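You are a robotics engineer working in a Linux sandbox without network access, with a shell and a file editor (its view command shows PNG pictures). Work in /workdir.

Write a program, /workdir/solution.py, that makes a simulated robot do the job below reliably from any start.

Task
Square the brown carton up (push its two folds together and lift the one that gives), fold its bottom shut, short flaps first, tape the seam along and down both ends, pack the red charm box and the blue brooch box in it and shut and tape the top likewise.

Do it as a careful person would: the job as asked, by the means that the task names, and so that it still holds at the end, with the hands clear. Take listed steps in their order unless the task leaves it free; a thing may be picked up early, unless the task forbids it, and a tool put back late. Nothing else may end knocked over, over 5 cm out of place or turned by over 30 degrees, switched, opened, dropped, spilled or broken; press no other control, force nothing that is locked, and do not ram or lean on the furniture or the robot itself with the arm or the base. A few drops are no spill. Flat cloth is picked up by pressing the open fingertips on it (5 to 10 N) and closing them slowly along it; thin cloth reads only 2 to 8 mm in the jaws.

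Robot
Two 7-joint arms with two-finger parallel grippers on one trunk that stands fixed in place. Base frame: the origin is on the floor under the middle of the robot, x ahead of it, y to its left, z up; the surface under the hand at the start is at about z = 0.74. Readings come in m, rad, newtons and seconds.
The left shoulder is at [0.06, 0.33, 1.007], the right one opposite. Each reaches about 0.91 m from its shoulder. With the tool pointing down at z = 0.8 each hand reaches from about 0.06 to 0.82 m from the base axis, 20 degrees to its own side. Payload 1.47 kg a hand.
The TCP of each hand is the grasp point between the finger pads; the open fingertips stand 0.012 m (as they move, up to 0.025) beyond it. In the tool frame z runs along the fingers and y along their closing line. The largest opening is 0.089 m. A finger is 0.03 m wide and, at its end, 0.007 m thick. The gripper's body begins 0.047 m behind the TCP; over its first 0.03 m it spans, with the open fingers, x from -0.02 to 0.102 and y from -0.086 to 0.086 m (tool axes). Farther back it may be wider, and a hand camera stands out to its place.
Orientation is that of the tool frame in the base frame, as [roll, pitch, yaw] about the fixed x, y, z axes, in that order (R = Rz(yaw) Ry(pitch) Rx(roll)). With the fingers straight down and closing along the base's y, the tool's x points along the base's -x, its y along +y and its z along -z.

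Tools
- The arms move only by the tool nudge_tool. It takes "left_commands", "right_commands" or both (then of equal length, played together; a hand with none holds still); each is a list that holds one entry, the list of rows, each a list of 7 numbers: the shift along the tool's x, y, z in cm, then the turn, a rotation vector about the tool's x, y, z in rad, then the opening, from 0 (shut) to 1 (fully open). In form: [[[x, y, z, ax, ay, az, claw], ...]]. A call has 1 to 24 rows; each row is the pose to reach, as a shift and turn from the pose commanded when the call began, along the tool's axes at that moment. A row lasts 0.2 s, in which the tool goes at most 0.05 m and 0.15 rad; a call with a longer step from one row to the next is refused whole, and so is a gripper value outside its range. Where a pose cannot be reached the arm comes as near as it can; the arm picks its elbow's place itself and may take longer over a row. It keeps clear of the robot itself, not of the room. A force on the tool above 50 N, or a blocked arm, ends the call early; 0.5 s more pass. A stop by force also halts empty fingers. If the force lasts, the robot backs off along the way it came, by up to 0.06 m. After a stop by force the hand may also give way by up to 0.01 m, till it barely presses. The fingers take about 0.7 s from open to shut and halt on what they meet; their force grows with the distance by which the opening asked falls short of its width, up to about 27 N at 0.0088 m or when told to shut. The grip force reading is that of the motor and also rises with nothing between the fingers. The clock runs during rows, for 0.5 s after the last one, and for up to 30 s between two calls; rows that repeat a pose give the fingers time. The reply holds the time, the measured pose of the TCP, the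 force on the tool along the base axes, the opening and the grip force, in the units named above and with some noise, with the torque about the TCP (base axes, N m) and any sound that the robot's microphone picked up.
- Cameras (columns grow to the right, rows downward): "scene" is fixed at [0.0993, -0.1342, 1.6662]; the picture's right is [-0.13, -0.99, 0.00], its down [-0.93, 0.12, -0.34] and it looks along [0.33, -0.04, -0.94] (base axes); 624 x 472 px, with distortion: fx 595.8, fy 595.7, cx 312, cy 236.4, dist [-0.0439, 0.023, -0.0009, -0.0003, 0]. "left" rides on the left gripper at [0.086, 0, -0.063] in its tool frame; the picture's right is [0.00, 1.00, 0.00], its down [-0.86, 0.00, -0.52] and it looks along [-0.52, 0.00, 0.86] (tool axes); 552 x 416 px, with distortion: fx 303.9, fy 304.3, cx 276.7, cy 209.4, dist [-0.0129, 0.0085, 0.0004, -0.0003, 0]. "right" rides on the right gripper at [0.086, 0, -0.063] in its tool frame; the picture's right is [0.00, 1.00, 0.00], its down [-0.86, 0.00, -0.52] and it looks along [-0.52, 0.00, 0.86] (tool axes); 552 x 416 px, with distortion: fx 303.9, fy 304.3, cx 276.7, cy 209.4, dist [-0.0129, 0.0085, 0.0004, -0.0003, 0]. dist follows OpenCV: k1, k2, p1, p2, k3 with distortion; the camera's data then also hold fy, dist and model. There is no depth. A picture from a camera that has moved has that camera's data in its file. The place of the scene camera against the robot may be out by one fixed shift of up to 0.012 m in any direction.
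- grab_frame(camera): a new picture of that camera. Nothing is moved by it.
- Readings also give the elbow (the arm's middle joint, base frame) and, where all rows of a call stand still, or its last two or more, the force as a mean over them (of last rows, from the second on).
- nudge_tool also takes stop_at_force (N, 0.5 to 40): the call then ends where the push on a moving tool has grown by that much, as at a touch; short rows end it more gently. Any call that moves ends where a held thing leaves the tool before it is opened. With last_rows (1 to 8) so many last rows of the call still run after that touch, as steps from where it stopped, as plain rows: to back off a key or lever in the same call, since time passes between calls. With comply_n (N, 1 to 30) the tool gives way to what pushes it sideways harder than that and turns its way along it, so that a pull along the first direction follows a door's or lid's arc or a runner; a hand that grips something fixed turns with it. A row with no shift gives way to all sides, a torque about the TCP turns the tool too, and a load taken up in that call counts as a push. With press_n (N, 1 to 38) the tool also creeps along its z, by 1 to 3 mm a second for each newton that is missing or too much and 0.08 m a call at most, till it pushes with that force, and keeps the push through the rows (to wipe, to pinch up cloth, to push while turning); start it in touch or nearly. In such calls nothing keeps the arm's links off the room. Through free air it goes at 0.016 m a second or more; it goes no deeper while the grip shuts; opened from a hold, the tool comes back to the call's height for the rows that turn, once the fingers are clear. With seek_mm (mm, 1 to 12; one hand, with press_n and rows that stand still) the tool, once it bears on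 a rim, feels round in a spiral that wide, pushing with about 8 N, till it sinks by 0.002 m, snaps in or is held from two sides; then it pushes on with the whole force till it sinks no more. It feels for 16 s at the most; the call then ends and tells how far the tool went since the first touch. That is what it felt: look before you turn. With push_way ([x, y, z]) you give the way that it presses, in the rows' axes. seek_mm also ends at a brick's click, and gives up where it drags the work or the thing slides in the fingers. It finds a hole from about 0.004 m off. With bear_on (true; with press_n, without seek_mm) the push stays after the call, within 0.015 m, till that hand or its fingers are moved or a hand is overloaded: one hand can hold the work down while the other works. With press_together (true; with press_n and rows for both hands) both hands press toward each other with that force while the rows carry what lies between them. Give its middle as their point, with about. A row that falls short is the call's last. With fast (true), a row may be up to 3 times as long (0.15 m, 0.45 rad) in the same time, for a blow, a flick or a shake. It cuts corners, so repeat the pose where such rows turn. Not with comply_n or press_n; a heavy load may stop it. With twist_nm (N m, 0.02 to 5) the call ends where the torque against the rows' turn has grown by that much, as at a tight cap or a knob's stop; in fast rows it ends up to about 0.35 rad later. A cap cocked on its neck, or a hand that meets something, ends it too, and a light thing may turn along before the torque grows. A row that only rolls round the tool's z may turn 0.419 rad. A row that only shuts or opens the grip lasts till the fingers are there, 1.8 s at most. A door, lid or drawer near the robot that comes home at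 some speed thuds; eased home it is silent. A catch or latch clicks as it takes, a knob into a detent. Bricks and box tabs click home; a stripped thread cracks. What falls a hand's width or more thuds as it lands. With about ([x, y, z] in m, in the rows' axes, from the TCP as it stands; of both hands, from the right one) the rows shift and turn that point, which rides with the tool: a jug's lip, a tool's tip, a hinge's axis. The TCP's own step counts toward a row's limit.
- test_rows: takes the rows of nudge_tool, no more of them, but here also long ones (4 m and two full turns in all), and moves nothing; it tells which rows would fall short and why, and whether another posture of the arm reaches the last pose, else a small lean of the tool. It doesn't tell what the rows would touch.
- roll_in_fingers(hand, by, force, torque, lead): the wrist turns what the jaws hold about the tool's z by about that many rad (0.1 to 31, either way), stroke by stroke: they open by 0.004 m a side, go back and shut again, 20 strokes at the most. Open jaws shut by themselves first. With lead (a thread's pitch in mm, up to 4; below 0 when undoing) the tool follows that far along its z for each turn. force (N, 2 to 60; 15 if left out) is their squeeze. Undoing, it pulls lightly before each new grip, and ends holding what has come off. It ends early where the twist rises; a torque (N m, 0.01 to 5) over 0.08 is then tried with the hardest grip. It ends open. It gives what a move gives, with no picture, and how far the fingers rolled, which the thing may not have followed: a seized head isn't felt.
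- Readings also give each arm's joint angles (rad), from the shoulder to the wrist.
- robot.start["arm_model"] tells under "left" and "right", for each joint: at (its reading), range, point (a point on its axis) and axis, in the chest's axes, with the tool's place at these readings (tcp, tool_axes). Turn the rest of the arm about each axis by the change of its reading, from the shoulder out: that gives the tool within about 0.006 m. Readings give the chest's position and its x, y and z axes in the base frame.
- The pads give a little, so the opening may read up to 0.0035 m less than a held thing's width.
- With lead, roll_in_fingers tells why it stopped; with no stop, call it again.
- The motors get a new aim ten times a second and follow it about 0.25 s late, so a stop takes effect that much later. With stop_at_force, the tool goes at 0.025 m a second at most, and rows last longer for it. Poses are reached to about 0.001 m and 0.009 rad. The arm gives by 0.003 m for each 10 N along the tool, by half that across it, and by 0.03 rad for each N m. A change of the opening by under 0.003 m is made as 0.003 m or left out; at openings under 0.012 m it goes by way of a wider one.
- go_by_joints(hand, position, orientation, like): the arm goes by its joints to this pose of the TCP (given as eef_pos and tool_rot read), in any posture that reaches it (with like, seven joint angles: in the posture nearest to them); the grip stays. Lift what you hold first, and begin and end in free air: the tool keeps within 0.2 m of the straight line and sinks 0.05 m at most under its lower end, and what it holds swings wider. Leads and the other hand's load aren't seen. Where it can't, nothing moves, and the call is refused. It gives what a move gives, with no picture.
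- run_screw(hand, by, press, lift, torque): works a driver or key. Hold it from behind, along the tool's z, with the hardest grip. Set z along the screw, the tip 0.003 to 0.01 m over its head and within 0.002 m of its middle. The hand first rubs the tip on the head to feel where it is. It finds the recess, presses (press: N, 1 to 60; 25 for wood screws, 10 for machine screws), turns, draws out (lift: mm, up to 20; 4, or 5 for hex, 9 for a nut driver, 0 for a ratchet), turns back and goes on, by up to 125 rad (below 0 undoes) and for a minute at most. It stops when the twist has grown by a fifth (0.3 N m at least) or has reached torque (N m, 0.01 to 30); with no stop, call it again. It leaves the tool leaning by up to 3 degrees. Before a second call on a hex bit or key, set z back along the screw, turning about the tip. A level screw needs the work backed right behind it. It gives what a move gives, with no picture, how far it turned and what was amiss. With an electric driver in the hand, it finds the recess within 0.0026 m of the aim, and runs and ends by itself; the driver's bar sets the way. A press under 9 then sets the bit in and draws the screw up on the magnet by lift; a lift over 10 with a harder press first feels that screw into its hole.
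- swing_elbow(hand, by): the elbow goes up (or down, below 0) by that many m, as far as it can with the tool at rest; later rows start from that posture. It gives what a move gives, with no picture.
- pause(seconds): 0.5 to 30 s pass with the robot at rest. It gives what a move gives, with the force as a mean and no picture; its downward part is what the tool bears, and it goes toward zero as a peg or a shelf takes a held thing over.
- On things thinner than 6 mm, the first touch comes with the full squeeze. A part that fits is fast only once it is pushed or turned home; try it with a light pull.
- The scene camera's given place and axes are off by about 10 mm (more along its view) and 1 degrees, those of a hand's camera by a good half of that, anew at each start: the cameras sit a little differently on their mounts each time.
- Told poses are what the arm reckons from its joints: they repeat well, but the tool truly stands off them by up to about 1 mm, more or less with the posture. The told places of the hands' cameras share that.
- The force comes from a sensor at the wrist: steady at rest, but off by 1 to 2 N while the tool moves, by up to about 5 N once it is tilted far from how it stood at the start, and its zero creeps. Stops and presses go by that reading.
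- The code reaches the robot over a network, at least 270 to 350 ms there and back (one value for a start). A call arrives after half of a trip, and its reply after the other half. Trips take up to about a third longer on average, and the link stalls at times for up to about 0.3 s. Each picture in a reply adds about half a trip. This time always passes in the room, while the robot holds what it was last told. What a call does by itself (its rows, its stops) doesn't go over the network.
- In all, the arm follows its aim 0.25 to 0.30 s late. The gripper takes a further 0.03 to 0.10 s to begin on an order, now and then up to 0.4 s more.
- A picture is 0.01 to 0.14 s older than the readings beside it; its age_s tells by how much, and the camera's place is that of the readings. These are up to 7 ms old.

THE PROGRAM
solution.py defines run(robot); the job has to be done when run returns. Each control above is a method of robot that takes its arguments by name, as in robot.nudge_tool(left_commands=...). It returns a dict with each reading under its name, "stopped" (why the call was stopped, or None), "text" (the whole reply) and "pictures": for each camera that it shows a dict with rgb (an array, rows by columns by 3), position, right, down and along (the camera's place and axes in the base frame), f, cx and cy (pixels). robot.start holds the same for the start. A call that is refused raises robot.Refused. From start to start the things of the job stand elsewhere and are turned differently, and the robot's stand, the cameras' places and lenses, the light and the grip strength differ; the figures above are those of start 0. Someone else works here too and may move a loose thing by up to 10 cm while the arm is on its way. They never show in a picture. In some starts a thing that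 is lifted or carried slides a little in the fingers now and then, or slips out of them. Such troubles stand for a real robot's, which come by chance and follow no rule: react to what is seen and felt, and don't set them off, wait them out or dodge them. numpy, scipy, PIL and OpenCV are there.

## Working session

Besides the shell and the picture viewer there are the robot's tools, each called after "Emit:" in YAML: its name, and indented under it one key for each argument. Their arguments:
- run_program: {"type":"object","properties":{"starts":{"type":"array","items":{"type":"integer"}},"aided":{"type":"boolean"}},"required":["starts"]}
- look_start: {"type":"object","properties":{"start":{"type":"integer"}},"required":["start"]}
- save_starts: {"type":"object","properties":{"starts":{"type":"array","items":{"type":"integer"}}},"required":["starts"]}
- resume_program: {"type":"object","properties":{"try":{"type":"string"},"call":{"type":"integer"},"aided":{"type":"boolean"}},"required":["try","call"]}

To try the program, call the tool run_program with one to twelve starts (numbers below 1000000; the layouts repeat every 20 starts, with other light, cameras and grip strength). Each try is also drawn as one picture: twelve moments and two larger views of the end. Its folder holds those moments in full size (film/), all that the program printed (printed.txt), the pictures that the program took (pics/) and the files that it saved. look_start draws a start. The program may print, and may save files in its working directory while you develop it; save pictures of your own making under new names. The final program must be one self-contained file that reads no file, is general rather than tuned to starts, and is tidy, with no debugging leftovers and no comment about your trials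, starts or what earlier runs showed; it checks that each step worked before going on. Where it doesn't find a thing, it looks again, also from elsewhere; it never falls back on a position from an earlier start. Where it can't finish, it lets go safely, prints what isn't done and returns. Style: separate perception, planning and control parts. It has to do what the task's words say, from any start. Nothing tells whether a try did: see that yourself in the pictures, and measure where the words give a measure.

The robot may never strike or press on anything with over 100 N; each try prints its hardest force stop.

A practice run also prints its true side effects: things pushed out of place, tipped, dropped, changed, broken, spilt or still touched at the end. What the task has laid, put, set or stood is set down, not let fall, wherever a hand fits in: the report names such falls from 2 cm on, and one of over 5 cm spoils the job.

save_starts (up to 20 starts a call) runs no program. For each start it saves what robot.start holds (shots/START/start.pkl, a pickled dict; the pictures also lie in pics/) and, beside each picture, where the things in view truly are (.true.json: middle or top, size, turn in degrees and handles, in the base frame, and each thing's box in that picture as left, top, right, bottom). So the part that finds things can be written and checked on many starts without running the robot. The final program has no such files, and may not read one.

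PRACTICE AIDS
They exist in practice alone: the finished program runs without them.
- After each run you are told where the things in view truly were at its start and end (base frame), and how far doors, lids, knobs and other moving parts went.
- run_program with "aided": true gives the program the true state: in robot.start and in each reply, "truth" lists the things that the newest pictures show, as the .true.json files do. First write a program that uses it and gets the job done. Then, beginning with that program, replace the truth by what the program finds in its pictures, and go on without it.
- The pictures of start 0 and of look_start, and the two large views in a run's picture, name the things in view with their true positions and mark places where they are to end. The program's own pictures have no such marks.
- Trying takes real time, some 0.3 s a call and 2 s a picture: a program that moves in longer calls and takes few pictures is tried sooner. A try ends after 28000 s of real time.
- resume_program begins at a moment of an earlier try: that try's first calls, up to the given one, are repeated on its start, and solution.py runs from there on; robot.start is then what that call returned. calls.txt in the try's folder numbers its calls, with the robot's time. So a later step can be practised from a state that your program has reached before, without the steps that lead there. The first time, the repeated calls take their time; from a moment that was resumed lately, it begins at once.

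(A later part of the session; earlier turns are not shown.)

```bash
cd /workdir && wc -l src/*.py && ls dev runs | head -100
```

```text
   160 src/10_geometry.py
   128 src/20_robot_model.py
   348 src/25_things.py
   171 src/30_views.py
   256 src/35_finding.py
    69 src/40_watching.py
   166 src/50_motion_planning.py
   275 src/55_skills.py
   285 src/60_tactics.py
   136 src/70_hands.py
    65 src/75_mover.py
   131 src/78_worker.py
    51 src/79_taper.py
   408 src/80_job.py
     2 src/90_run.py
  2651 total
dev:
am.py
bk.py
cam.py
dry.py
e1.py
e10.py
e11.py
e12.py
e13.py
e14.py
e15.py
e16.py
e17.py
e18.py
e19.py
e2.py
e20.py
e21.py
e22.py
e23.py
e24.py
e25.py
e3.py
e4.py
e5.py
e6.py
e7.py
e8.py
e9.py
ed.py
harness.py
kin.py
ld.py
lib0.py
mk.py
pk.py
pt.py
qq.py
sheet.py
survey_job.py
t_find.py
t_plan.py
t_prof.py
unroll.py
wl.py
worlds.pkl

runs:
002_start0
003_start0
004_start6
005_start6
006_start6
007_start6
008_start6
009_start6
010_start6
011_start6
012_start6
013_start6
014_start6
015_start6
016_start6
017_start6
018_start6
019_start6
020_start6
021_start6
022_start6
023_start6
024_start6
025_start6
026_start6
027_start6
028_start6
029_start6
030_start4
031_start0
031_start1
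031_start10
031_start16
031_start18
031_start19
031_start2
031_start3
031_start5
031_start7
032_start11
032_start12
032_start13
032_start14
032_start15
032_start17
032_start6
032_start8
032_start9
033_start0
034_start0
035_start0
```

```bash
cd /workdir && export OMP_NUM_THREADS=1 OPENBLAS_NUM_THREADS=1 && (python3 dev/dry.py 15 7 > /tmp/dry_a.txt 2>&1 &) ; (python3 dev/dry.py 2 13 > /tmp/dry_b.txt 2>&1 &) ; cat src/80_job.py
```

```text
# ======================================================================================
# The job
# ======================================================================================

ATTEMPTS = 5


def gun_is_safe(tool_axes):
    """The palm props the gun only while the side that lay uppermost does not turn down."""
    return (tool_axes @ GUN_GRASP.R[2])[..., 2] > -0.3


class Held(NamedTuple):
    """A thing as it lay, the pose on it at which the tool took it, and the opening that frees it."""
    thing: Thing
    grasp: Pose
    open_grip: float


class Bench:
    """Keeps track of where things are, and brings the hands to them."""

    def __init__(self, robot):
        self.hands = Hands(robot)
        self.planner = Planner(self.hands.arms)
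        self.eyes, self.mover, self.worker = Eyes(self.hands), Mover(self.hands, self.planner), Worker(self.hands)
        self.world, self.rounds = None, 0
        self.views, self.rivals, self.held, self.lost, self.homes = [], [], {}, {}, {}

    @property
    def carton(self):
        return self.world.things["carton"]

    @property
    def tactics(self):
        return Tactics(self.planner, self.world)

    def adopt(self, world):
        self.world, self.mover.blocks, self.mover.middle = world, world.blocks, world.middle

    def expect(self, carton, *rivals):
        """Note the state that the carton should be in, and others that it may be in instead."""
        self.world.things["carton"], self.rivals = carton, list(rivals)

    def in_hand(self, side):
        thing, grasp, _ = self.held[side]
        return replace(thing, pose=self.hands.pose(side).carry(grasp.inverse()))

    def look(self, *cameras):
        hiding = [block for side in self.held for block in self.in_hand(side).blocks()]
        return [view.without(hiding) for view in self.eyes.look(*cameras)]

    def tour(self):
        """Bring the free hands' cameras to one viewpoint after another, a little elsewhere each time round."""
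        shift = 0.05 * heading(110 * self.rounds) * bool(self.rounds)
        self.rounds += 1
        self.mover.stand_by()
        for side in [side for side in SIDES if side not in self.held]:
            out = self.hands.arms[side].mirror
            y = out * 0.25 - 0.1
            for eye, target, rolls in (((0.33, y, 1.2), (0.62, -0.12, TABLE), (150, 180, 210)),
                                       ((0.38, y - out * 0.22, 1.22), (0.62, out * 0.1 - 0.1, TABLE), (90, -90)),
                                       ((0.36, y - out * 0.05, 1.19), (0.7, -0.12, 0.8), (0,)),
                                       ((0.42, y, 1.28), (0.48, y - out * 0.06, TABLE), (0,))):
                if self.mover.point_camera(side, eye + shift, vec(*target), rolls):
                    yield side
            self.mover.stand_by(side)
        yield from ("scene", *SIDES)

    def survey(self):
        """Look at the table from many places, which also tells how the cameras sit."""
        self.views = [self.hands.picture(camera) for camera in self.tour()]
        self.eyes.calibrate(self.views)
        self.adopt(first_world(self.views))

    def update(self, sought=()):
        """Take over what the latest views show; returns the names of the things that they do."""
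        seen = set()
        for name, thing in {**self.world.things, **self.lost}.items():
            guesses = [thing, *self.rivals] if name == "carton" else [thing]
            sighting = follow_up(self.views, self.world, guesses, name in sought or name in self.lost)
            if believed(sighting):
                self.world.things[name] = sighting.thing
                self.lost.pop(name, None)
                seen.add(name)
        return seen

    def review(self, *wanted):
        """Stand back and see where everything is; look from other places for the carton and what else is wanted."""
        self.mover.stand_by()
        self.views = self.look()
        missing = {"carton", *wanted} - self.update()
        if missing:
            self.views = [view for camera in self.tour() for view in self.look(camera)]
            missing -= self.update(missing)
        if missing:
            raise Setback(f"the {missing.pop()} was not found")
        self.rivals = []

    def locate(self, name):
        if name in self.lost:
            self.review(name)
        return self.world.things[name]

    def approach(self, name, planning):
        """Bring the hands over a thing that is still where it was seen; returns the plan and its paths."""
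        plan, confirmed = None, False
        for _ in range(ATTEMPTS):
            thing = self.locate(name)
            plan = plan if confirmed else planning(thing)
            if not plan:
                raise Cramped(f"the hands have no room at the {name}")
            self.mover.begin(plan, thing)
            views = unhidden(self.look("scene", *plan.tracks), self.world, thing)
            sighting = refine(views, thing)
            clear = believed(sighting) or confirmed and sighting.support > 0.6 * ENOUGH_SUPPORT[name]
            if clear and sighting.thing.distance(thing) < (0.02 if confirmed else 0.01):
                thing = self.world.things[name] = refine(views + unhidden(self.views, self.world, thing), thing).thing
                paths = plan.paths(thing)
                self.worker.play(paths, "hover")
                return plan, paths
            self.review(name)
            confirmed = self.world.things[name].distance(thing) < 0.005
        raise Setback(f"the {name} does not keep still")

    def close_in(self, name, planning):
        """Go on till the hands all but touch the thing, and take a last look."""
        plan, paths = self.approach(name, planning)
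        self.worker.approach(paths, "near")
        thing = self.world.things[name]
        sighting = follow_up(self.look("scene", *paths), self.world, [thing])
        if sighting.support < 0.2 or sighting.thing.distance(thing) > 0.015:
            self.worker.approach(paths, "hover")
            raise Setback(f"the {name} has moved")
        return plan, paths

    def work_on_carton(self, planning, action, outcomes=None):
        """Do something to the carton and see what has become of it; outcomes gives its likely states."""
        plan, paths = self.close_in("carton", planning)
        self.expect(*(outcomes(self.carton) if outcomes else [plan.goal]), self.carton)
        action(paths)
        self.review()

    def pick_up(self, name, planning, grasp, width, load):
        paths = self.close_in(name, planning)[1]
        (side, path), = paths.items()
        self.worker.grasp(paths, width)
        self.hands.load[side], self.held[side] = load, Held(self.world.things.pop(name), grasp, path["near"][0].grip)
        self.homes.setdefault(name, self.held[side].thing)
        self.worker.play(paths, "lift", step=0.012)

    def present_grasp(self, side):
        """The tool's pose on the thing that it holds, which may have slid in the fingers."""
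        if not self.hands.holds(side):
            raise Setback("the hand lost what it held")
        grasp = self.held[side].grasp
        sighting = refine_held(self.eyes.look(side), self.in_hand(side), grasp.p)
        if sighting.support < 0.3:
            return grasp
        return sighting.thing.pose.inverse().carry(self.hands.pose(side)).gripping(grasp.grip)

    def sound_grasp(self, side, leeway):
        """The present grasp; what has slid too far is put down, to be taken anew."""
        grasp, held, palm = self.present_grasp(side), self.held[side], vec(0, 0, -0.1)
        if norm(grasp.points(palm) - held.grasp.points(palm)) > leeway:
            self.mover.stand_by(other(side))
            self.put_down(side, held.thing)
            raise Setback(f"the {held.thing.name} had slid in the fingers")
        return grasp

    def put_down(self, side, there):
        _, grasp, open_grip = self.held[side]
        plan = self.tactics.put_back(there, side, grasp, open_grip)
        if not plan:
            raise Setback(f"the place for the {there.name} is out of reach")
        self.mover.begin(plan, there)
        self.worker.set_down({side: putting_back(there, self.present_grasp(side), open_grip)})
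        self.let_go(side)
        self.world.things[there.name] = there
        self.review(there.name)

    def let_go(self, side):
        self.hands.load[side], self.mover.allowed[side] = NO_LOAD, None
        return self.held.pop(side).thing

    def recover(self):
        """After a setback, get clear and see how things stand."""
        for side in [side for side in self.held if not self.hands.holds(side)]:
            thing = self.let_go(side)
            self.lost[thing.name] = thing
        if self.world:
            self.worker.withdraw(self.carton)
            self.review()


class Job(Bench):
    """Each step looks, plans, acts and checks; after a Setback it can be run again."""

    def __init__(self, robot):
        super().__init__(robot)
        self.berth_way, self.packed, self.rips = None, {}, Counter()

    def square(self):
        for limit in (EASY, HARD, HARD):
            if self.carton.skew < 10 and worst([self.tactics.square(self.carton)]) > limit:
                self.work_on_carton(self.tactics.drag_to_square, self.worker.drag)
        if self.carton.skew < SQUARE_ENOUGH:
            self.work_on_carton(self.tactics.square, self.worker.square,
                                lambda carton: [carton.opened(skew) for skew in (84, 70, 50, 30)])
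        if self.carton.skew < SQUARE_ENOUGH:
            raise Setback("the carton is not square")

    def turn_up(self, end):
        def need(carton):
            return [self.tactics.fold_short(carton) if end == BOTTOM else self.tactics.carry(carton, carton, 0.02)]

        for _ in range(6):
            if self.carton.upper_end == end:
                return
            self.work_on_carton(lambda carton: self.tactics.tip_toward(carton, end, need), self.worker.tip)
        raise Setback("the carton did not turn over")

    def make_room(self, need):
        """Carry the carton to where what comes next is easy, unless it is so already."""
        lift = 0.005 if self.packed else 0.02
        for limit in (EASY, HARD):
            if worst(need(self.carton)) > limit:
                self.work_on_carton(lambda carton: self.tactics.carry_for(carton, need, lift), self.worker.carry)

    def fold_short(self, end):
        self.turn_up(end)
        for deepest in SHORT_FOLD + vec(0, 10):
            if self.carton.short_flaps.min() < SHORT_FOLDED:
                if not self.tactics.fold_short(self.carton):
                    self.make_room(lambda carton: [self.tactics.fold_short(carton)])
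                self.work_on_carton(partial(self.tactics.fold_short, deepest=deepest), self.worker.fold_short,
                                    lambda carton: [carton.folded(angle) for angle in (SHORT_REST, SHORT_REST / 2)])
        if self.carton.short_flaps.min() < SHORT_FOLDED:
            raise Setback("the short flaps did not stay down")

    def fold_long(self, end):
        self.fold_short(end)
        if self.carton.long_flaps.max() < LONG_FOLDED:
            self.make_room(self.tactics.for_taping)
        if self.carton.long_flaps.min() < LONG_FOLDED:
            self.work_on_carton(self.tactics.fold_long, self.worker.fold_long, lambda carton: [
                carton.folded(90, angles) for angles in (LONG_REST, (LONG_REST, 0), (0, LONG_REST))])
        if self.carton.long_flaps.min() < LONG_FOLDED:
            raise Setback("the long flaps did not fold")

    def right_gun(self):
        plan, paths = self.close_in(Gun.name, lambda gun: self.tactics.right_gun(gun, self.homes.get(Gun.name, gun)))
        self.lost[Gun.name] = self.world.things[Gun.name] = plan.goal
        self.worker.carry(paths)

    def take_gun(self):
        if self.held:
            return
        for _ in range(3):
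            if not self.tactics.take_gun(self.locate(Gun.name)):
                self.right_gun()
        self.pick_up(Gun.name, self.tactics.take_gun, GUN_GRASP, HANDLE_HIGH[1] - HANDLE_LOW[1], gun_load(GUN_GRASP))
        self.mover.allowed["right"] = gun_is_safe

    def tape(self, end):
        if self.carton.upper_end != end or not self.tactics.tape(self.carton):
            self.put_gun_back()
            self.fold_long(end)
            self.make_room(self.tactics.for_taping)
        self.take_gun()
        plans = self.tactics.tape(self.carton)
        if not plans:
            raise Setback("the seam is out of the gun's reach")
        rolling, shut, steady = plans
        self.mover.begin(rolling, self.carton)
        self.mover.begin(shut, self.carton)
        views = self.look("scene", "left")
        sighting = refine(views, self.carton)
        if sighting.support < 0.4 or sighting.thing.distance(self.carton) > 0.015:
            raise Setback("the carton has moved")
        self.expect(refine(views + self.views, self.carton).thing)
        grasp, (direction,) = self.sound_grasp("right", 0.025), rolling.tracks["right"].choice
        taper = Taper(self.worker, taping(self.carton, grasp, direction), direction, self.rips)
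        self.expect(self.carton.folded(90, 90), self.carton.folded(90, LONG_REST))
        with self.worker.holding(shut.paths(self.carton)):
            taper.start()
        self.mover.stand_by("left")
        taper.cross()
        self.mover.begin(steady, self.carton)
        with self.worker.holding(steady.paths(self.carton)):
            taper.finish()
        self.review()
        if self.carton.long_flaps.min() < SHUT or self.tape_is_missing():
            raise Setback("the tape does not cover the seam and both ends")
        self.expect(self.carton.sealed())

    def tape_is_missing(self):
        """An end that the pictures leave in doubt is looked at from close by; out of reach, the sound has to tell."""
        carton = self.carton
        for end in BOTH_WAYS:
            wall = level_frame(carton, carton.lid_height - 0.03, end).carry(Pose(X * HALF_LENGTH, np.eye(3)))
            eyes = [wall.points(vec(x, y, z)) for x, z in ((0.17, 0.22), (0.11, 0.2), (0.12, 0.27)) for y in (0, 0.1, -0.1)]
            if not all(tape_shown(self.views, carton, end)):
                if any(self.mover.point_camera("left", eye, wall.p) for eye in eyes):
                    self.views += self.look("left")
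        self.mover.stand_by()
        shown = {end: tape_shown(self.views, carton, end) for end in (0, *BOTH_WAYS)}
        return (any(False in stretches for stretches in shown.values())
                or any(None in shown[end] and self.rips[end] < len(shown[end]) for end in BOTH_WAYS))

    def put_gun_back(self):
        home = self.homes.get(Gun.name)
        if home and (self.held or not self.locate(Gun.name).lies_like(home)):
            self.take_gun()
            self.put_down("right", home)
            if not self.locate(Gun.name).lies_like(home):
                raise Setback("the tape gun is not in its place")
        self.homes.pop(Gun.name, None)

    def take_box(self, box):
        if not self.held:
            self.pick_up(box.name, self.tactics.take_box, box_grasp(box), 2 * box.half[1], box_load(box, box_grasp(box)))
        return next(iter(self.held))

    def clear_table(self):
        """Put the box that is most in the way further off."""
        for box in sorted(self.world.boxes, key=lambda box: box.blocks()[0].distance(self.world.middle)):
            take = self.tactics.take_box(box)
            there = take and self.tactics.out_of_the_way(box, *take.tracks)
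            if there:
                return self.put_down(self.take_box(box), there)

    def prepare_packing(self):
        self.make_room(self.tactics.for_packing)
        plans = self.tactics.for_packing(self.carton)
        if worst(plans) == np.inf:
            raise Cramped("the carton cannot be packed where it stands")
        self.berth_way, = (track.choice for track in plans[0].tracks.values())

    def is_inside(self, box):
        """Look into the carton for a box, from right above it if it does not show at once."""
        if shows_inside(self.views, self.carton, box):
            return True
        for side in SIDES:
            if self.mover.point_camera(side, at_height(self.carton.pose.p, TABLE + 0.4), self.carton.pose.p):
                return shows_inside(self.look(side), self.carton, box)
        return False

    def pack(self, colour):
        box = Box.lying(colour)
        if box.name not in self.lost or not self.is_inside(box):
            side = self.take_box(box)
            self.approach("carton", lambda carton: self.tactics.pack(carton, box, box_grasp(box), side, [self.berth_way]))
            grasp = self.sound_grasp(side, 0.011)
            self.worker.set_down({side: packing(self.carton, box, grasp, *self.berth_way)})
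            lay = self.let_go(side)
            self.review()
            if not self.is_inside(box):
                self.lost[box.name] = lay
                raise Setback(f"the {box.name} is not in the carton")
        self.packed[box.name] = self.lost.pop(box.name, box)
        self.mover.stand_by()

    def steps(self):
        def closing(name, end):
            return [(f"fold the {name}'s short flaps", partial(self.fold_short, end)),
                    (f"fold the {name}'s long flaps", partial(self.fold_long, end)), ("take the tape gun", self.take_gun),
                    (f"tape the {name}", partial(self.tape, end)), ("put the tape gun back", self.put_gun_back)]

        return [("find the things", self.survey), ("square the carton up", self.square),
                ("turn its bottom up", partial(self.turn_up, BOTTOM)), *closing("bottom", BOTTOM),
                ("turn its top up", partial(self.turn_up, TOP)), ("set it ready for packing", self.prepare_packing),
                ("pack the red box", partial(self.pack, "red")), ("pack the blue box", partial(self.pack, "blue")),
                *closing("top", TOP)]

    def attempt(self, name, step):
        """Try a step till it works; tells whether it did."""
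        trouble = None
        for _ in range(ATTEMPTS):
            try:
                if trouble:
                    self.recover()
                if isinstance(trouble, Cramped) and not self.held:
                    self.clear_table()
                step()
                return True
            except (Setback, self.hands.robot.Refused) as setback:
                trouble = setback
                print(f"Could not {name} yet: {setback}")
        return False

    def give_up(self):
        """Put down what is held and get clear."""
        with suppress(Setback, self.hands.robot.Refused):
            self.recover()
        for side, held in list(self.held.items()):
            with suppress(Setback, self.hands.robot.Refused):
                self.put_down(side, held.thing)

    def do(self):
        steps = self.steps()
        while steps and self.attempt(*steps[0]):
            del steps[0]
        if steps:
            self.give_up()
            print("Not done:", "; ".join(name for name, _ in steps))
```

```bash
cd /workdir && cat src/70_hands.py src/75_mover.py src/78_worker.py src/79_taper.py
```

```text
# ======================================================================================
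# Control
# ======================================================================================

ROW_SHIFT, ROW_TURN, CALL_ROWS = 0.045, 0.14, 24
STRIDE, LOADED_STRIDE = 0.9, 0.45


class Hands:
    """The robot's controls, in poses of the base frame."""

    def __init__(self, robot):
        self.robot = robot
        self.reading = dict(robot.start)
        chest = Pose(vec(*self.reading["chest position"]),
                     Rotation.from_matrix(np.array(self.reading["chest axes"]).T).as_matrix())
        self.arms = {side: Arm(self.reading["arm_model"][side], chest) for side in SIDES}
        self.aim = {side: self.pose(side) for side in SIDES}
        self.load = {side: NO_LOAD for side in SIDES}
        self.heard = ""

    def pose(self, side):
        R = Rotation.from_euler("xyz", self.reading[side + "_tool_rot"]).as_matrix()
        return Pose(vec(*self.reading[side + "_eef_pos"]), R, float(np.clip(self.opening(side) / JAW_SPAN, 0, 1)))

    def joints(self, side):
        return vec(*self.reading[side + "_joint angles"])

    def force(self, side):
        return vec(*self.reading[side + "_wrist_force"])

    def opening(self, side):
        return self.reading[side + "_opening"]

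    def spheres(self, side):
        return np.r_[hand_spheres(self.pose(side).grip), self.load[side]]

    def hull(self, side):
        return self.arms[side].hull(self.joints(side), self.spheres(side))

    def note(self, reply):
        self.reading.update(reply)
        self.heard += " ".join(line for line in reply["text"].split("\n") if line.startswith("heard"))
        return reply["stopped"]

    def rest(self, seconds=0.5):
        self.note(self.robot.pause(seconds=seconds))

    def picture(self, camera):
        reply = self.robot.grab_frame(camera=camera)
        self.note(reply)
        return self.view(camera, reply["pictures"][camera])

    def view(self, camera, picture):
        hulls = [self.arms[side].hull(self.joints(side), hand_spheres(self.pose(side).grip)) for side in SIDES]
        return View(camera, picture, np.concatenate([np.c_[centres, radii] for centres, radii in hulls]))

    def hop(self, side, goal, stride, retry=True):
        """Go straight by the joints to a posture; where that is refused, in shorter strides or by the tool."""
        start = self.joints(side)
        count = int(np.ceil(np.abs(goal - start).max() / stride + 1e-9))
        for t in np.arange(1, count + 1) / count:
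            q = start + (goal - start) * t
            pose = self.arms[side].pose(q, self.aim[side].grip)
            try:
                stop = self.note(self.robot.go_by_joints(
                    hand=side, position=pose.p.tolist(), like=q.tolist(),
                    orientation=Rotation.from_matrix(pose.R).as_euler("xyz").tolist()))
            except self.robot.Refused:
                stop = self.hop(side, q, stride / 4, False) if retry else self.move(side, pose, step=0.02)
            self.aim[side] = self.pose(side).gripping(pose.grip) if stop else pose
            if stop:
                return stop
        return None

    def follow(self, paths, step=ROW_SHIFT, patience=3, **options):
        """Lead the hands together through their lists of poses; returns why they stopped, if they did.

        Card that springs off a pad is reported as a held thing lost; hands with no load go on after that.
        """
        rows, last = {side: [] for side in paths}, dict(self.aim)
        for goals in zip(*paths.values()):
            goals = dict(zip(paths, goals))
            count = max(max(norm(goal.p - last[side].p) / step,
                            norm(to_rotvec(last[side].R.T @ goal.R)) / ROW_TURN) for side, goal in goals.items())
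            count = int(np.ceil(count + 1e-9))
            for side, goal in goals.items():
                rows[side] += [last[side].toward(goal, (k + 1) / count) for k in range(count)]
            last.update(goals)
        while rows[side]:
            part = {side: poses[:CALL_ROWS] for side, poses in rows.items()}
            commands = {side + "_commands": [[self.row(side, pose) for pose in poses]] for side, poses in part.items()}
            stop = self.note(self.robot.nudge_tool(**commands, **options))
            for side, poses in part.items():
                self.aim[side] = self.pose(side).gripping(poses[-1].grip) if stop else poses[-1]
            if stop and "held thing" in stop and not any(len(self.load[side]) for side in paths) and patience:
                done = int(re.search(r"row (\d+)|$", stop)[1] or 1) - 1
                return self.follow({side: poses[done:] for side, poses in rows.items()}, step, patience - 1, **options)
            if stop or any(map(self.fell_short, paths)):
                return stop or "an arm fell short of its aim"
            rows = {side: poses[CALL_ROWS:] for side, poses in rows.items()}
        return None

    def fell_short(self, side):
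        return norm(self.pose(side).p - self.aim[side].p) > 0.01 + 0.0012 * norm(self.force(side))

    def holds(self, side):
        """Whether something keeps the jaws from shutting as far as they were told to."""
        return self.opening(side) > self.aim[side].grip * JAW_SPAN + 0.0018

    def row(self, side, pose):
        local = self.aim[side].inverse().carry(pose)
        shift, twist = local.p * 100, Rotation.from_matrix(local.R).as_rotvec()
        return [*shift.tolist(), *twist.tolist(), float(np.clip(pose.grip, 0, 1))]

    def move(self, side, *poses, **options):
        return self.follow({side: poses}, **options)

    def shift(self, side, by, **options):
        return self.move(side, self.aim[side].shifted(by), **options)

    def grip(self, side, grip):
        if abs(grip - self.aim[side].grip) > 0.01:
            self.aim[side] = self.aim[side].gripping(grip)
            self.move(side, self.aim[side])

    def bear(self, ways, force, unloaded, give):
        """Shift the hands, each along its way, till they push with a force; give is in metres a newton."""
        for tries_left in range(4, -1, -1):
            missing = force + np.mean([(self.force(side) - unloaded[side]) @ way for side, way in ways.items()])
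            if abs(missing) < 0.15 * force or not tries_left:
                return force - missing
            by = np.clip(missing * give, -0.004, 0.004)
            self.follow({side: [self.aim[side].shifted(way * by)] for side, way in ways.items()})


class Mover:
    """Brings the arms through free air to where their work begins."""

    def __init__(self, hands, planner):
        self.hands, self.planner = hands, planner
        self.blocks = lambda: UNSEEN_ROOM
        self.middle = vec(0.5, -0.1, TABLE)
        self.allowed = {side: None for side in SIDES}
        self.standing_by = {}

    def routes(self, goals, order):
        hulls, routes = {side: self.hands.hull(side) for side in SIDES}, {}
        for side in order:
            (q, grip), load = goals[side], self.hands.load[side]
            hand = np.r_[hand_spheres(min(grip, self.hands.pose(side).grip)), load]
            routes[side] = self.planner.route(side, self.hands.joints(side), q, hand, self.blocks(),
                                              hulls[other(side)], self.allowed[side])
            if routes[side] is None:
                return None
            hulls[side] = self.hands.arms[side].hull(q, np.r_[hand_spheres(grip), load])
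        return routes

    def reach(self, goals):
        """Go to postures and openings, given by side; tells whether there was a way."""
        routes = next(filter(None, (self.routes(goals, order) for order in itertools.permutations(goals))), {})
        for side, route in routes.items():
            grip = goals[side][1]
            self.hands.grip(side, min(grip, self.hands.aim[side].grip))
            for q in route:
                stop = self.hands.hop(side, q, LOADED_STRIDE if len(self.hands.load[side]) else STRIDE)
                if stop:
                    raise Setback(f"the {side} arm did not get through: {stop}")
            self.hands.grip(side, grip)
        return bool(routes)

    def point_camera(self, side, eye, target, rolls=range(-180, 180, 30)):
        """Bring a hand's camera to a viewpoint; tells whether there was a way."""
        load, allowed = self.hands.load[side], self.allowed[side]
        grip = self.hands.aim[side].grip if len(load) else 1.0
        rolls = [(roll,) for roll in rolls if not allowed or allowed(camera_pose(eye, target, roll).R)]
        tracks = rolls and self.planner.tracks(side, lambda roll: {"hover": [camera_pose(eye, target, roll, grip)]}, rolls,
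                                               self.blocks(), load=load, near=self.hands.joints(side), seeds=8)
        return any(self.reach({side: (track.q[0], grip)}) for track in tracks[:4])

    def stand_by(self, *sides):
        """Bring arms out of the way, to where their cameras overlook the table."""
        def there(side):
            return side in self.standing_by and norm(self.hands.joints(side) - self.standing_by[side]) < 0.05

        for side in 2 * (sides or SIDES):
            out = self.hands.arms[side].mirror
            eyes = (vec(0.36, self.middle[1] + out * y, z) for y, z in ((0.42, 1.22), (0.46, 1.3), (0.36, 1.36)))
            if not there(side) and any(self.point_camera(side, eye, self.middle + UP * 0.08) for eye in eyes):
                self.standing_by[side] = self.hands.joints(side)
        if not all(map(there, sides or SIDES)):
            raise Setback("an arm found no way out")

    def begin(self, plan, thing):
        """Bring the hands of a plan to their first poses."""
        paths = plan.paths(thing)
        goals = {side: (track.q[0], paths[side]["hover"][0].grip) for side, track in plan.tracks.items()}
        if not self.reach(goals):
            raise Setback("there is no way to where the work begins")


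def adjusted(poses, planned, actual):
    """Poses with the same offset, in the tool's own axes, as an actual pose has from a planned one."""
    offset = planned.inverse().carry(actual)
    return [pose.carry(offset).gripping(pose.grip) for pose in poses]


class Worker:
    """Plays the skills' paths, given by side and stage, and feels whether they take hold."""

    def __init__(self, hands):
        self.hands = hands

    def play(self, paths, *stages, step=0.02, guard=None, patience=3):
        """With a guard the hands go slowly, and it is a setback if they meet that much more force."""
        poses = {side: sum((path[stage] for stage in stages), []) for side, path in paths.items()}
        stop = self.hands.follow(poses, step, patience, **({"stop_at_force": guard} if guard else {}))
        if stop:
            raise Setback(stop)

    def approach(self, paths, *stages):
        self.play(paths, *stages, guard=12)

    def forces(self, paths):
        self.hands.rest()
        return {side: self.hands.force(side) for side in paths}

    def press(self, paths, stage, ways, force, give, later=(), step=0.008):
        """Play a stage that ends in touch, set the push, and pass on to later stages how far that took the hands."""
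        unloaded = self.forces(paths)
        self.play(paths, stage, step=step)
        if self.hands.bear(ways, force, unloaded, give) < 0.5 * force:
            raise Setback("the hand did not meet the carton")
        for side, path in paths.items():
            path.update({name: adjusted(path[name], path[stage][-1], self.hands.aim[side]) for name in later})

    def drag(self, paths):
        for side, path in paths.items():
            self.press({side: path}, "touch", {side: -UP}, 7.0, 0.0004, ["slide"], step=0.004)
        self.play(paths, "slide", step=0.012)
        self.play(paths, "leave")

    def square(self, paths):
        self.approach(paths, "down")
        unloaded = self.forces(paths)
        self.play(paths, "pop", step=0.005)
        if min(norm(self.hands.force(side) - unloaded[side]) for side in paths) > 16:
            self.play(paths, "down", "near", "hover", step=0.01)
            raise Setback("the fold did not give")
        self.play(paths, "rise", step=0.01)
        self.play(paths, "overfold", step=0.025, patience=0)
        self.play(paths, "back", "leave", step=0.015)

    def tip(self, paths):
        ways = {side: unit(path["pinch"][0].p - path["near"][0].p) for side, path in paths.items()}
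        self.press(paths, "pinch", ways, 9.0, 0.0006, ["turn", "down"], step=0.01)
        self.play(paths, "turn", step=0.025)
        self.play(paths, "down", "release", step=0.008)
        self.play(paths, "leave", step=0.03)

    def carry(self, paths):
        (side, path), = paths.items()
        self.hands.grip(side, 0.0)
        if not self.hands.holds(side):
            raise Setback("the grip did not take hold")
        self.play(paths, "carry", step=0.015, patience=0)
        self.play(paths, "down", step=0.008)
        self.hands.grip(side, path["release"][0].grip)
        self.play(paths, "leave")

    def fold_short(self, paths):
        """Flaps that come to rest on what is packed are folded far enough."""
        self.play({side: {"fold": path["fold"][:-2]} for side, path in paths.items()}, "fold", guard=20)
        self.hands.follow({side: path["fold"][-2:] for side, path in paths.items()}, stop_at_force=7)
        self.play(paths, "back", "leave")

    def fold_long(self, paths):
        self.play(paths, "hold", guard=25)
        self.play(paths, "first", guard=35)
        self.play(paths, "cross")
        self.play(paths, "second", guard=35)
        self.play(paths, "back", "leave")

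    def grasp(self, paths, width):
        (side, path), = paths.items()
        self.hands.grip(side, path["lift"][0].grip)
        if not self.hands.holds(side) or abs(self.hands.opening(side) - width + 0.001) > 0.0045:
            self.hands.grip(side, path["near"][0].grip)
            self.play(paths, "hover")
            raise Setback("the grip did not take hold")

    def set_down(self, paths):
        """Lower what is held till it stands, and let go; if it meets something early, take it up again."""
        (side, path), = paths.items()
        self.play(paths, "hover")
        if not self.hands.move(side, *path["near"], step=0.01, stop_at_force=4.0):
            self.hands.move(side, path["down"][0].shifted(-UP * 0.01), step=0.002, stop_at_force=3.0)
        if not self.hands.holds(side):
            raise Setback("the hand lost what it held")
        if self.hands.aim[side].p[2] > path["down"][0].p[2] + 0.022:
            raise Setback("something is in the way of what is set down")
        self.hands.load[side] = NO_LOAD
        self.hands.grip(side, path["release"][0].grip)
        self.play(paths, "leave", step=0.015)

    @contextmanager
    def holding(self, paths):
        """Keep the left hand pressed on the lid meanwhile."""
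        self.play(paths, "hover")
        self.press(paths, "press", {"left": -UP}, 12.0, 0.0005)
        yield
        self.play(paths, "hover")

    def withdraw(self, carton):
        """Let go of the carton, and raise the hands from wherever they are till they are clear of it."""
        block, = carton.blocks()
        height, paths = block.corners()[:, 2].max() + 0.06, {}
        for side in SIDES:
            loaded = len(self.hands.load[side])
            if self.hands.holds(side) and not loaded:
                self.hands.shift(side, -UP * 0.025, step=0.002, stop_at_force=3.0)
                self.hands.grip(side, 0.5)
            aim = self.hands.aim[side]
            lowest = aim.points(self.hands.spheres(side)[:, :3])[:, 2].min()
            if lowest < height:
                outside = block.distance(aim.p) > -0.005 and not loaded
                back = aim.shifted(UP * 0.005 + unit(at_height(aim.p - block.centre, 0)) * 0.02 * outside)
                paths[side] = [back, back.shifted(UP * (height - lowest))]
        for side in [*paths] * 2:
            self.hands.move(side, paths[side].pop(0), step=0.01, stop_at_force=15.0)


class Taper:
    """Leads the gun along its path. The tape takes only under a firm push, and is then heard to rip off the roll.

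    rips counts that sound for each end of the carton; the gun goes toward the end that direction names.
    """

    def __init__(self, worker, path, direction, rips):
        self.worker, self.hands, self.path, self.direction, self.rips = worker, worker.hands, path, direction, rips
        self.onward = unit(path["start"][1].p - path["start"][0].p)
        self.unloaded, self.extra = None, np.zeros(3)

    def lead(self, poses, step=0.006, guard=None):
        self.worker.play({"right": {"on": [pose.shifted(self.extra) for pose in poses]}}, "on", step=step, guard=guard)

    def roll(self, stage, way, force, give):
        """Set the push anew at each pose, and harder where the tape is not heard; returns how often it was."""
        self.hands.heard = ""
        for index, pose in enumerate(self.path[stage]):
            self.lead([pose])
            if self.hands.bear({"right": way}, force, self.unloaded, give) < 0.5 * force:
                raise Setback("the gun did not meet the carton")
            self.extra = self.hands.aim["right"].p - pose.p
            if self.hands.heard.count("rip") <= index:
                self.hands.bear({"right": way}, 1.3 * force, self.unloaded, give)
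        return self.hands.heard.count("rip")

    def start(self):
        self.lead(self.path["hover"], step=0.02)
        self.lead(self.path["near"], step=0.02, guard=12)
        self.unloaded = self.worker.forces(["right"])
        self.rips[-self.direction] += self.roll("climb", self.onward, 5.8, 0.0018)
        self.extra = np.zeros(3)
        self.lead(self.path["onto"])
        self.roll("start", -UP, 8.0, 0.0005)

    def cross(self):
        self.roll("along", -UP, 8.0, 0.0006)

    def finish(self):
        self.extra = np.clip(self.extra, -0.004, 0.004)
        self.lead(self.path["corner"])
        self.unloaded = self.worker.forces(["right"])
        self.rips[self.direction] += self.roll("down", -self.onward, 5.8, 0.0012)
        for _ in range(3):
            self.lead(self.path["cut"])
            if "snap" in self.hands.heard:
                return self.lead(self.path["leave"], step=0.01)
            self.extra = self.extra - self.onward * 0.002
        raise Setback("the tape was not cut")
```

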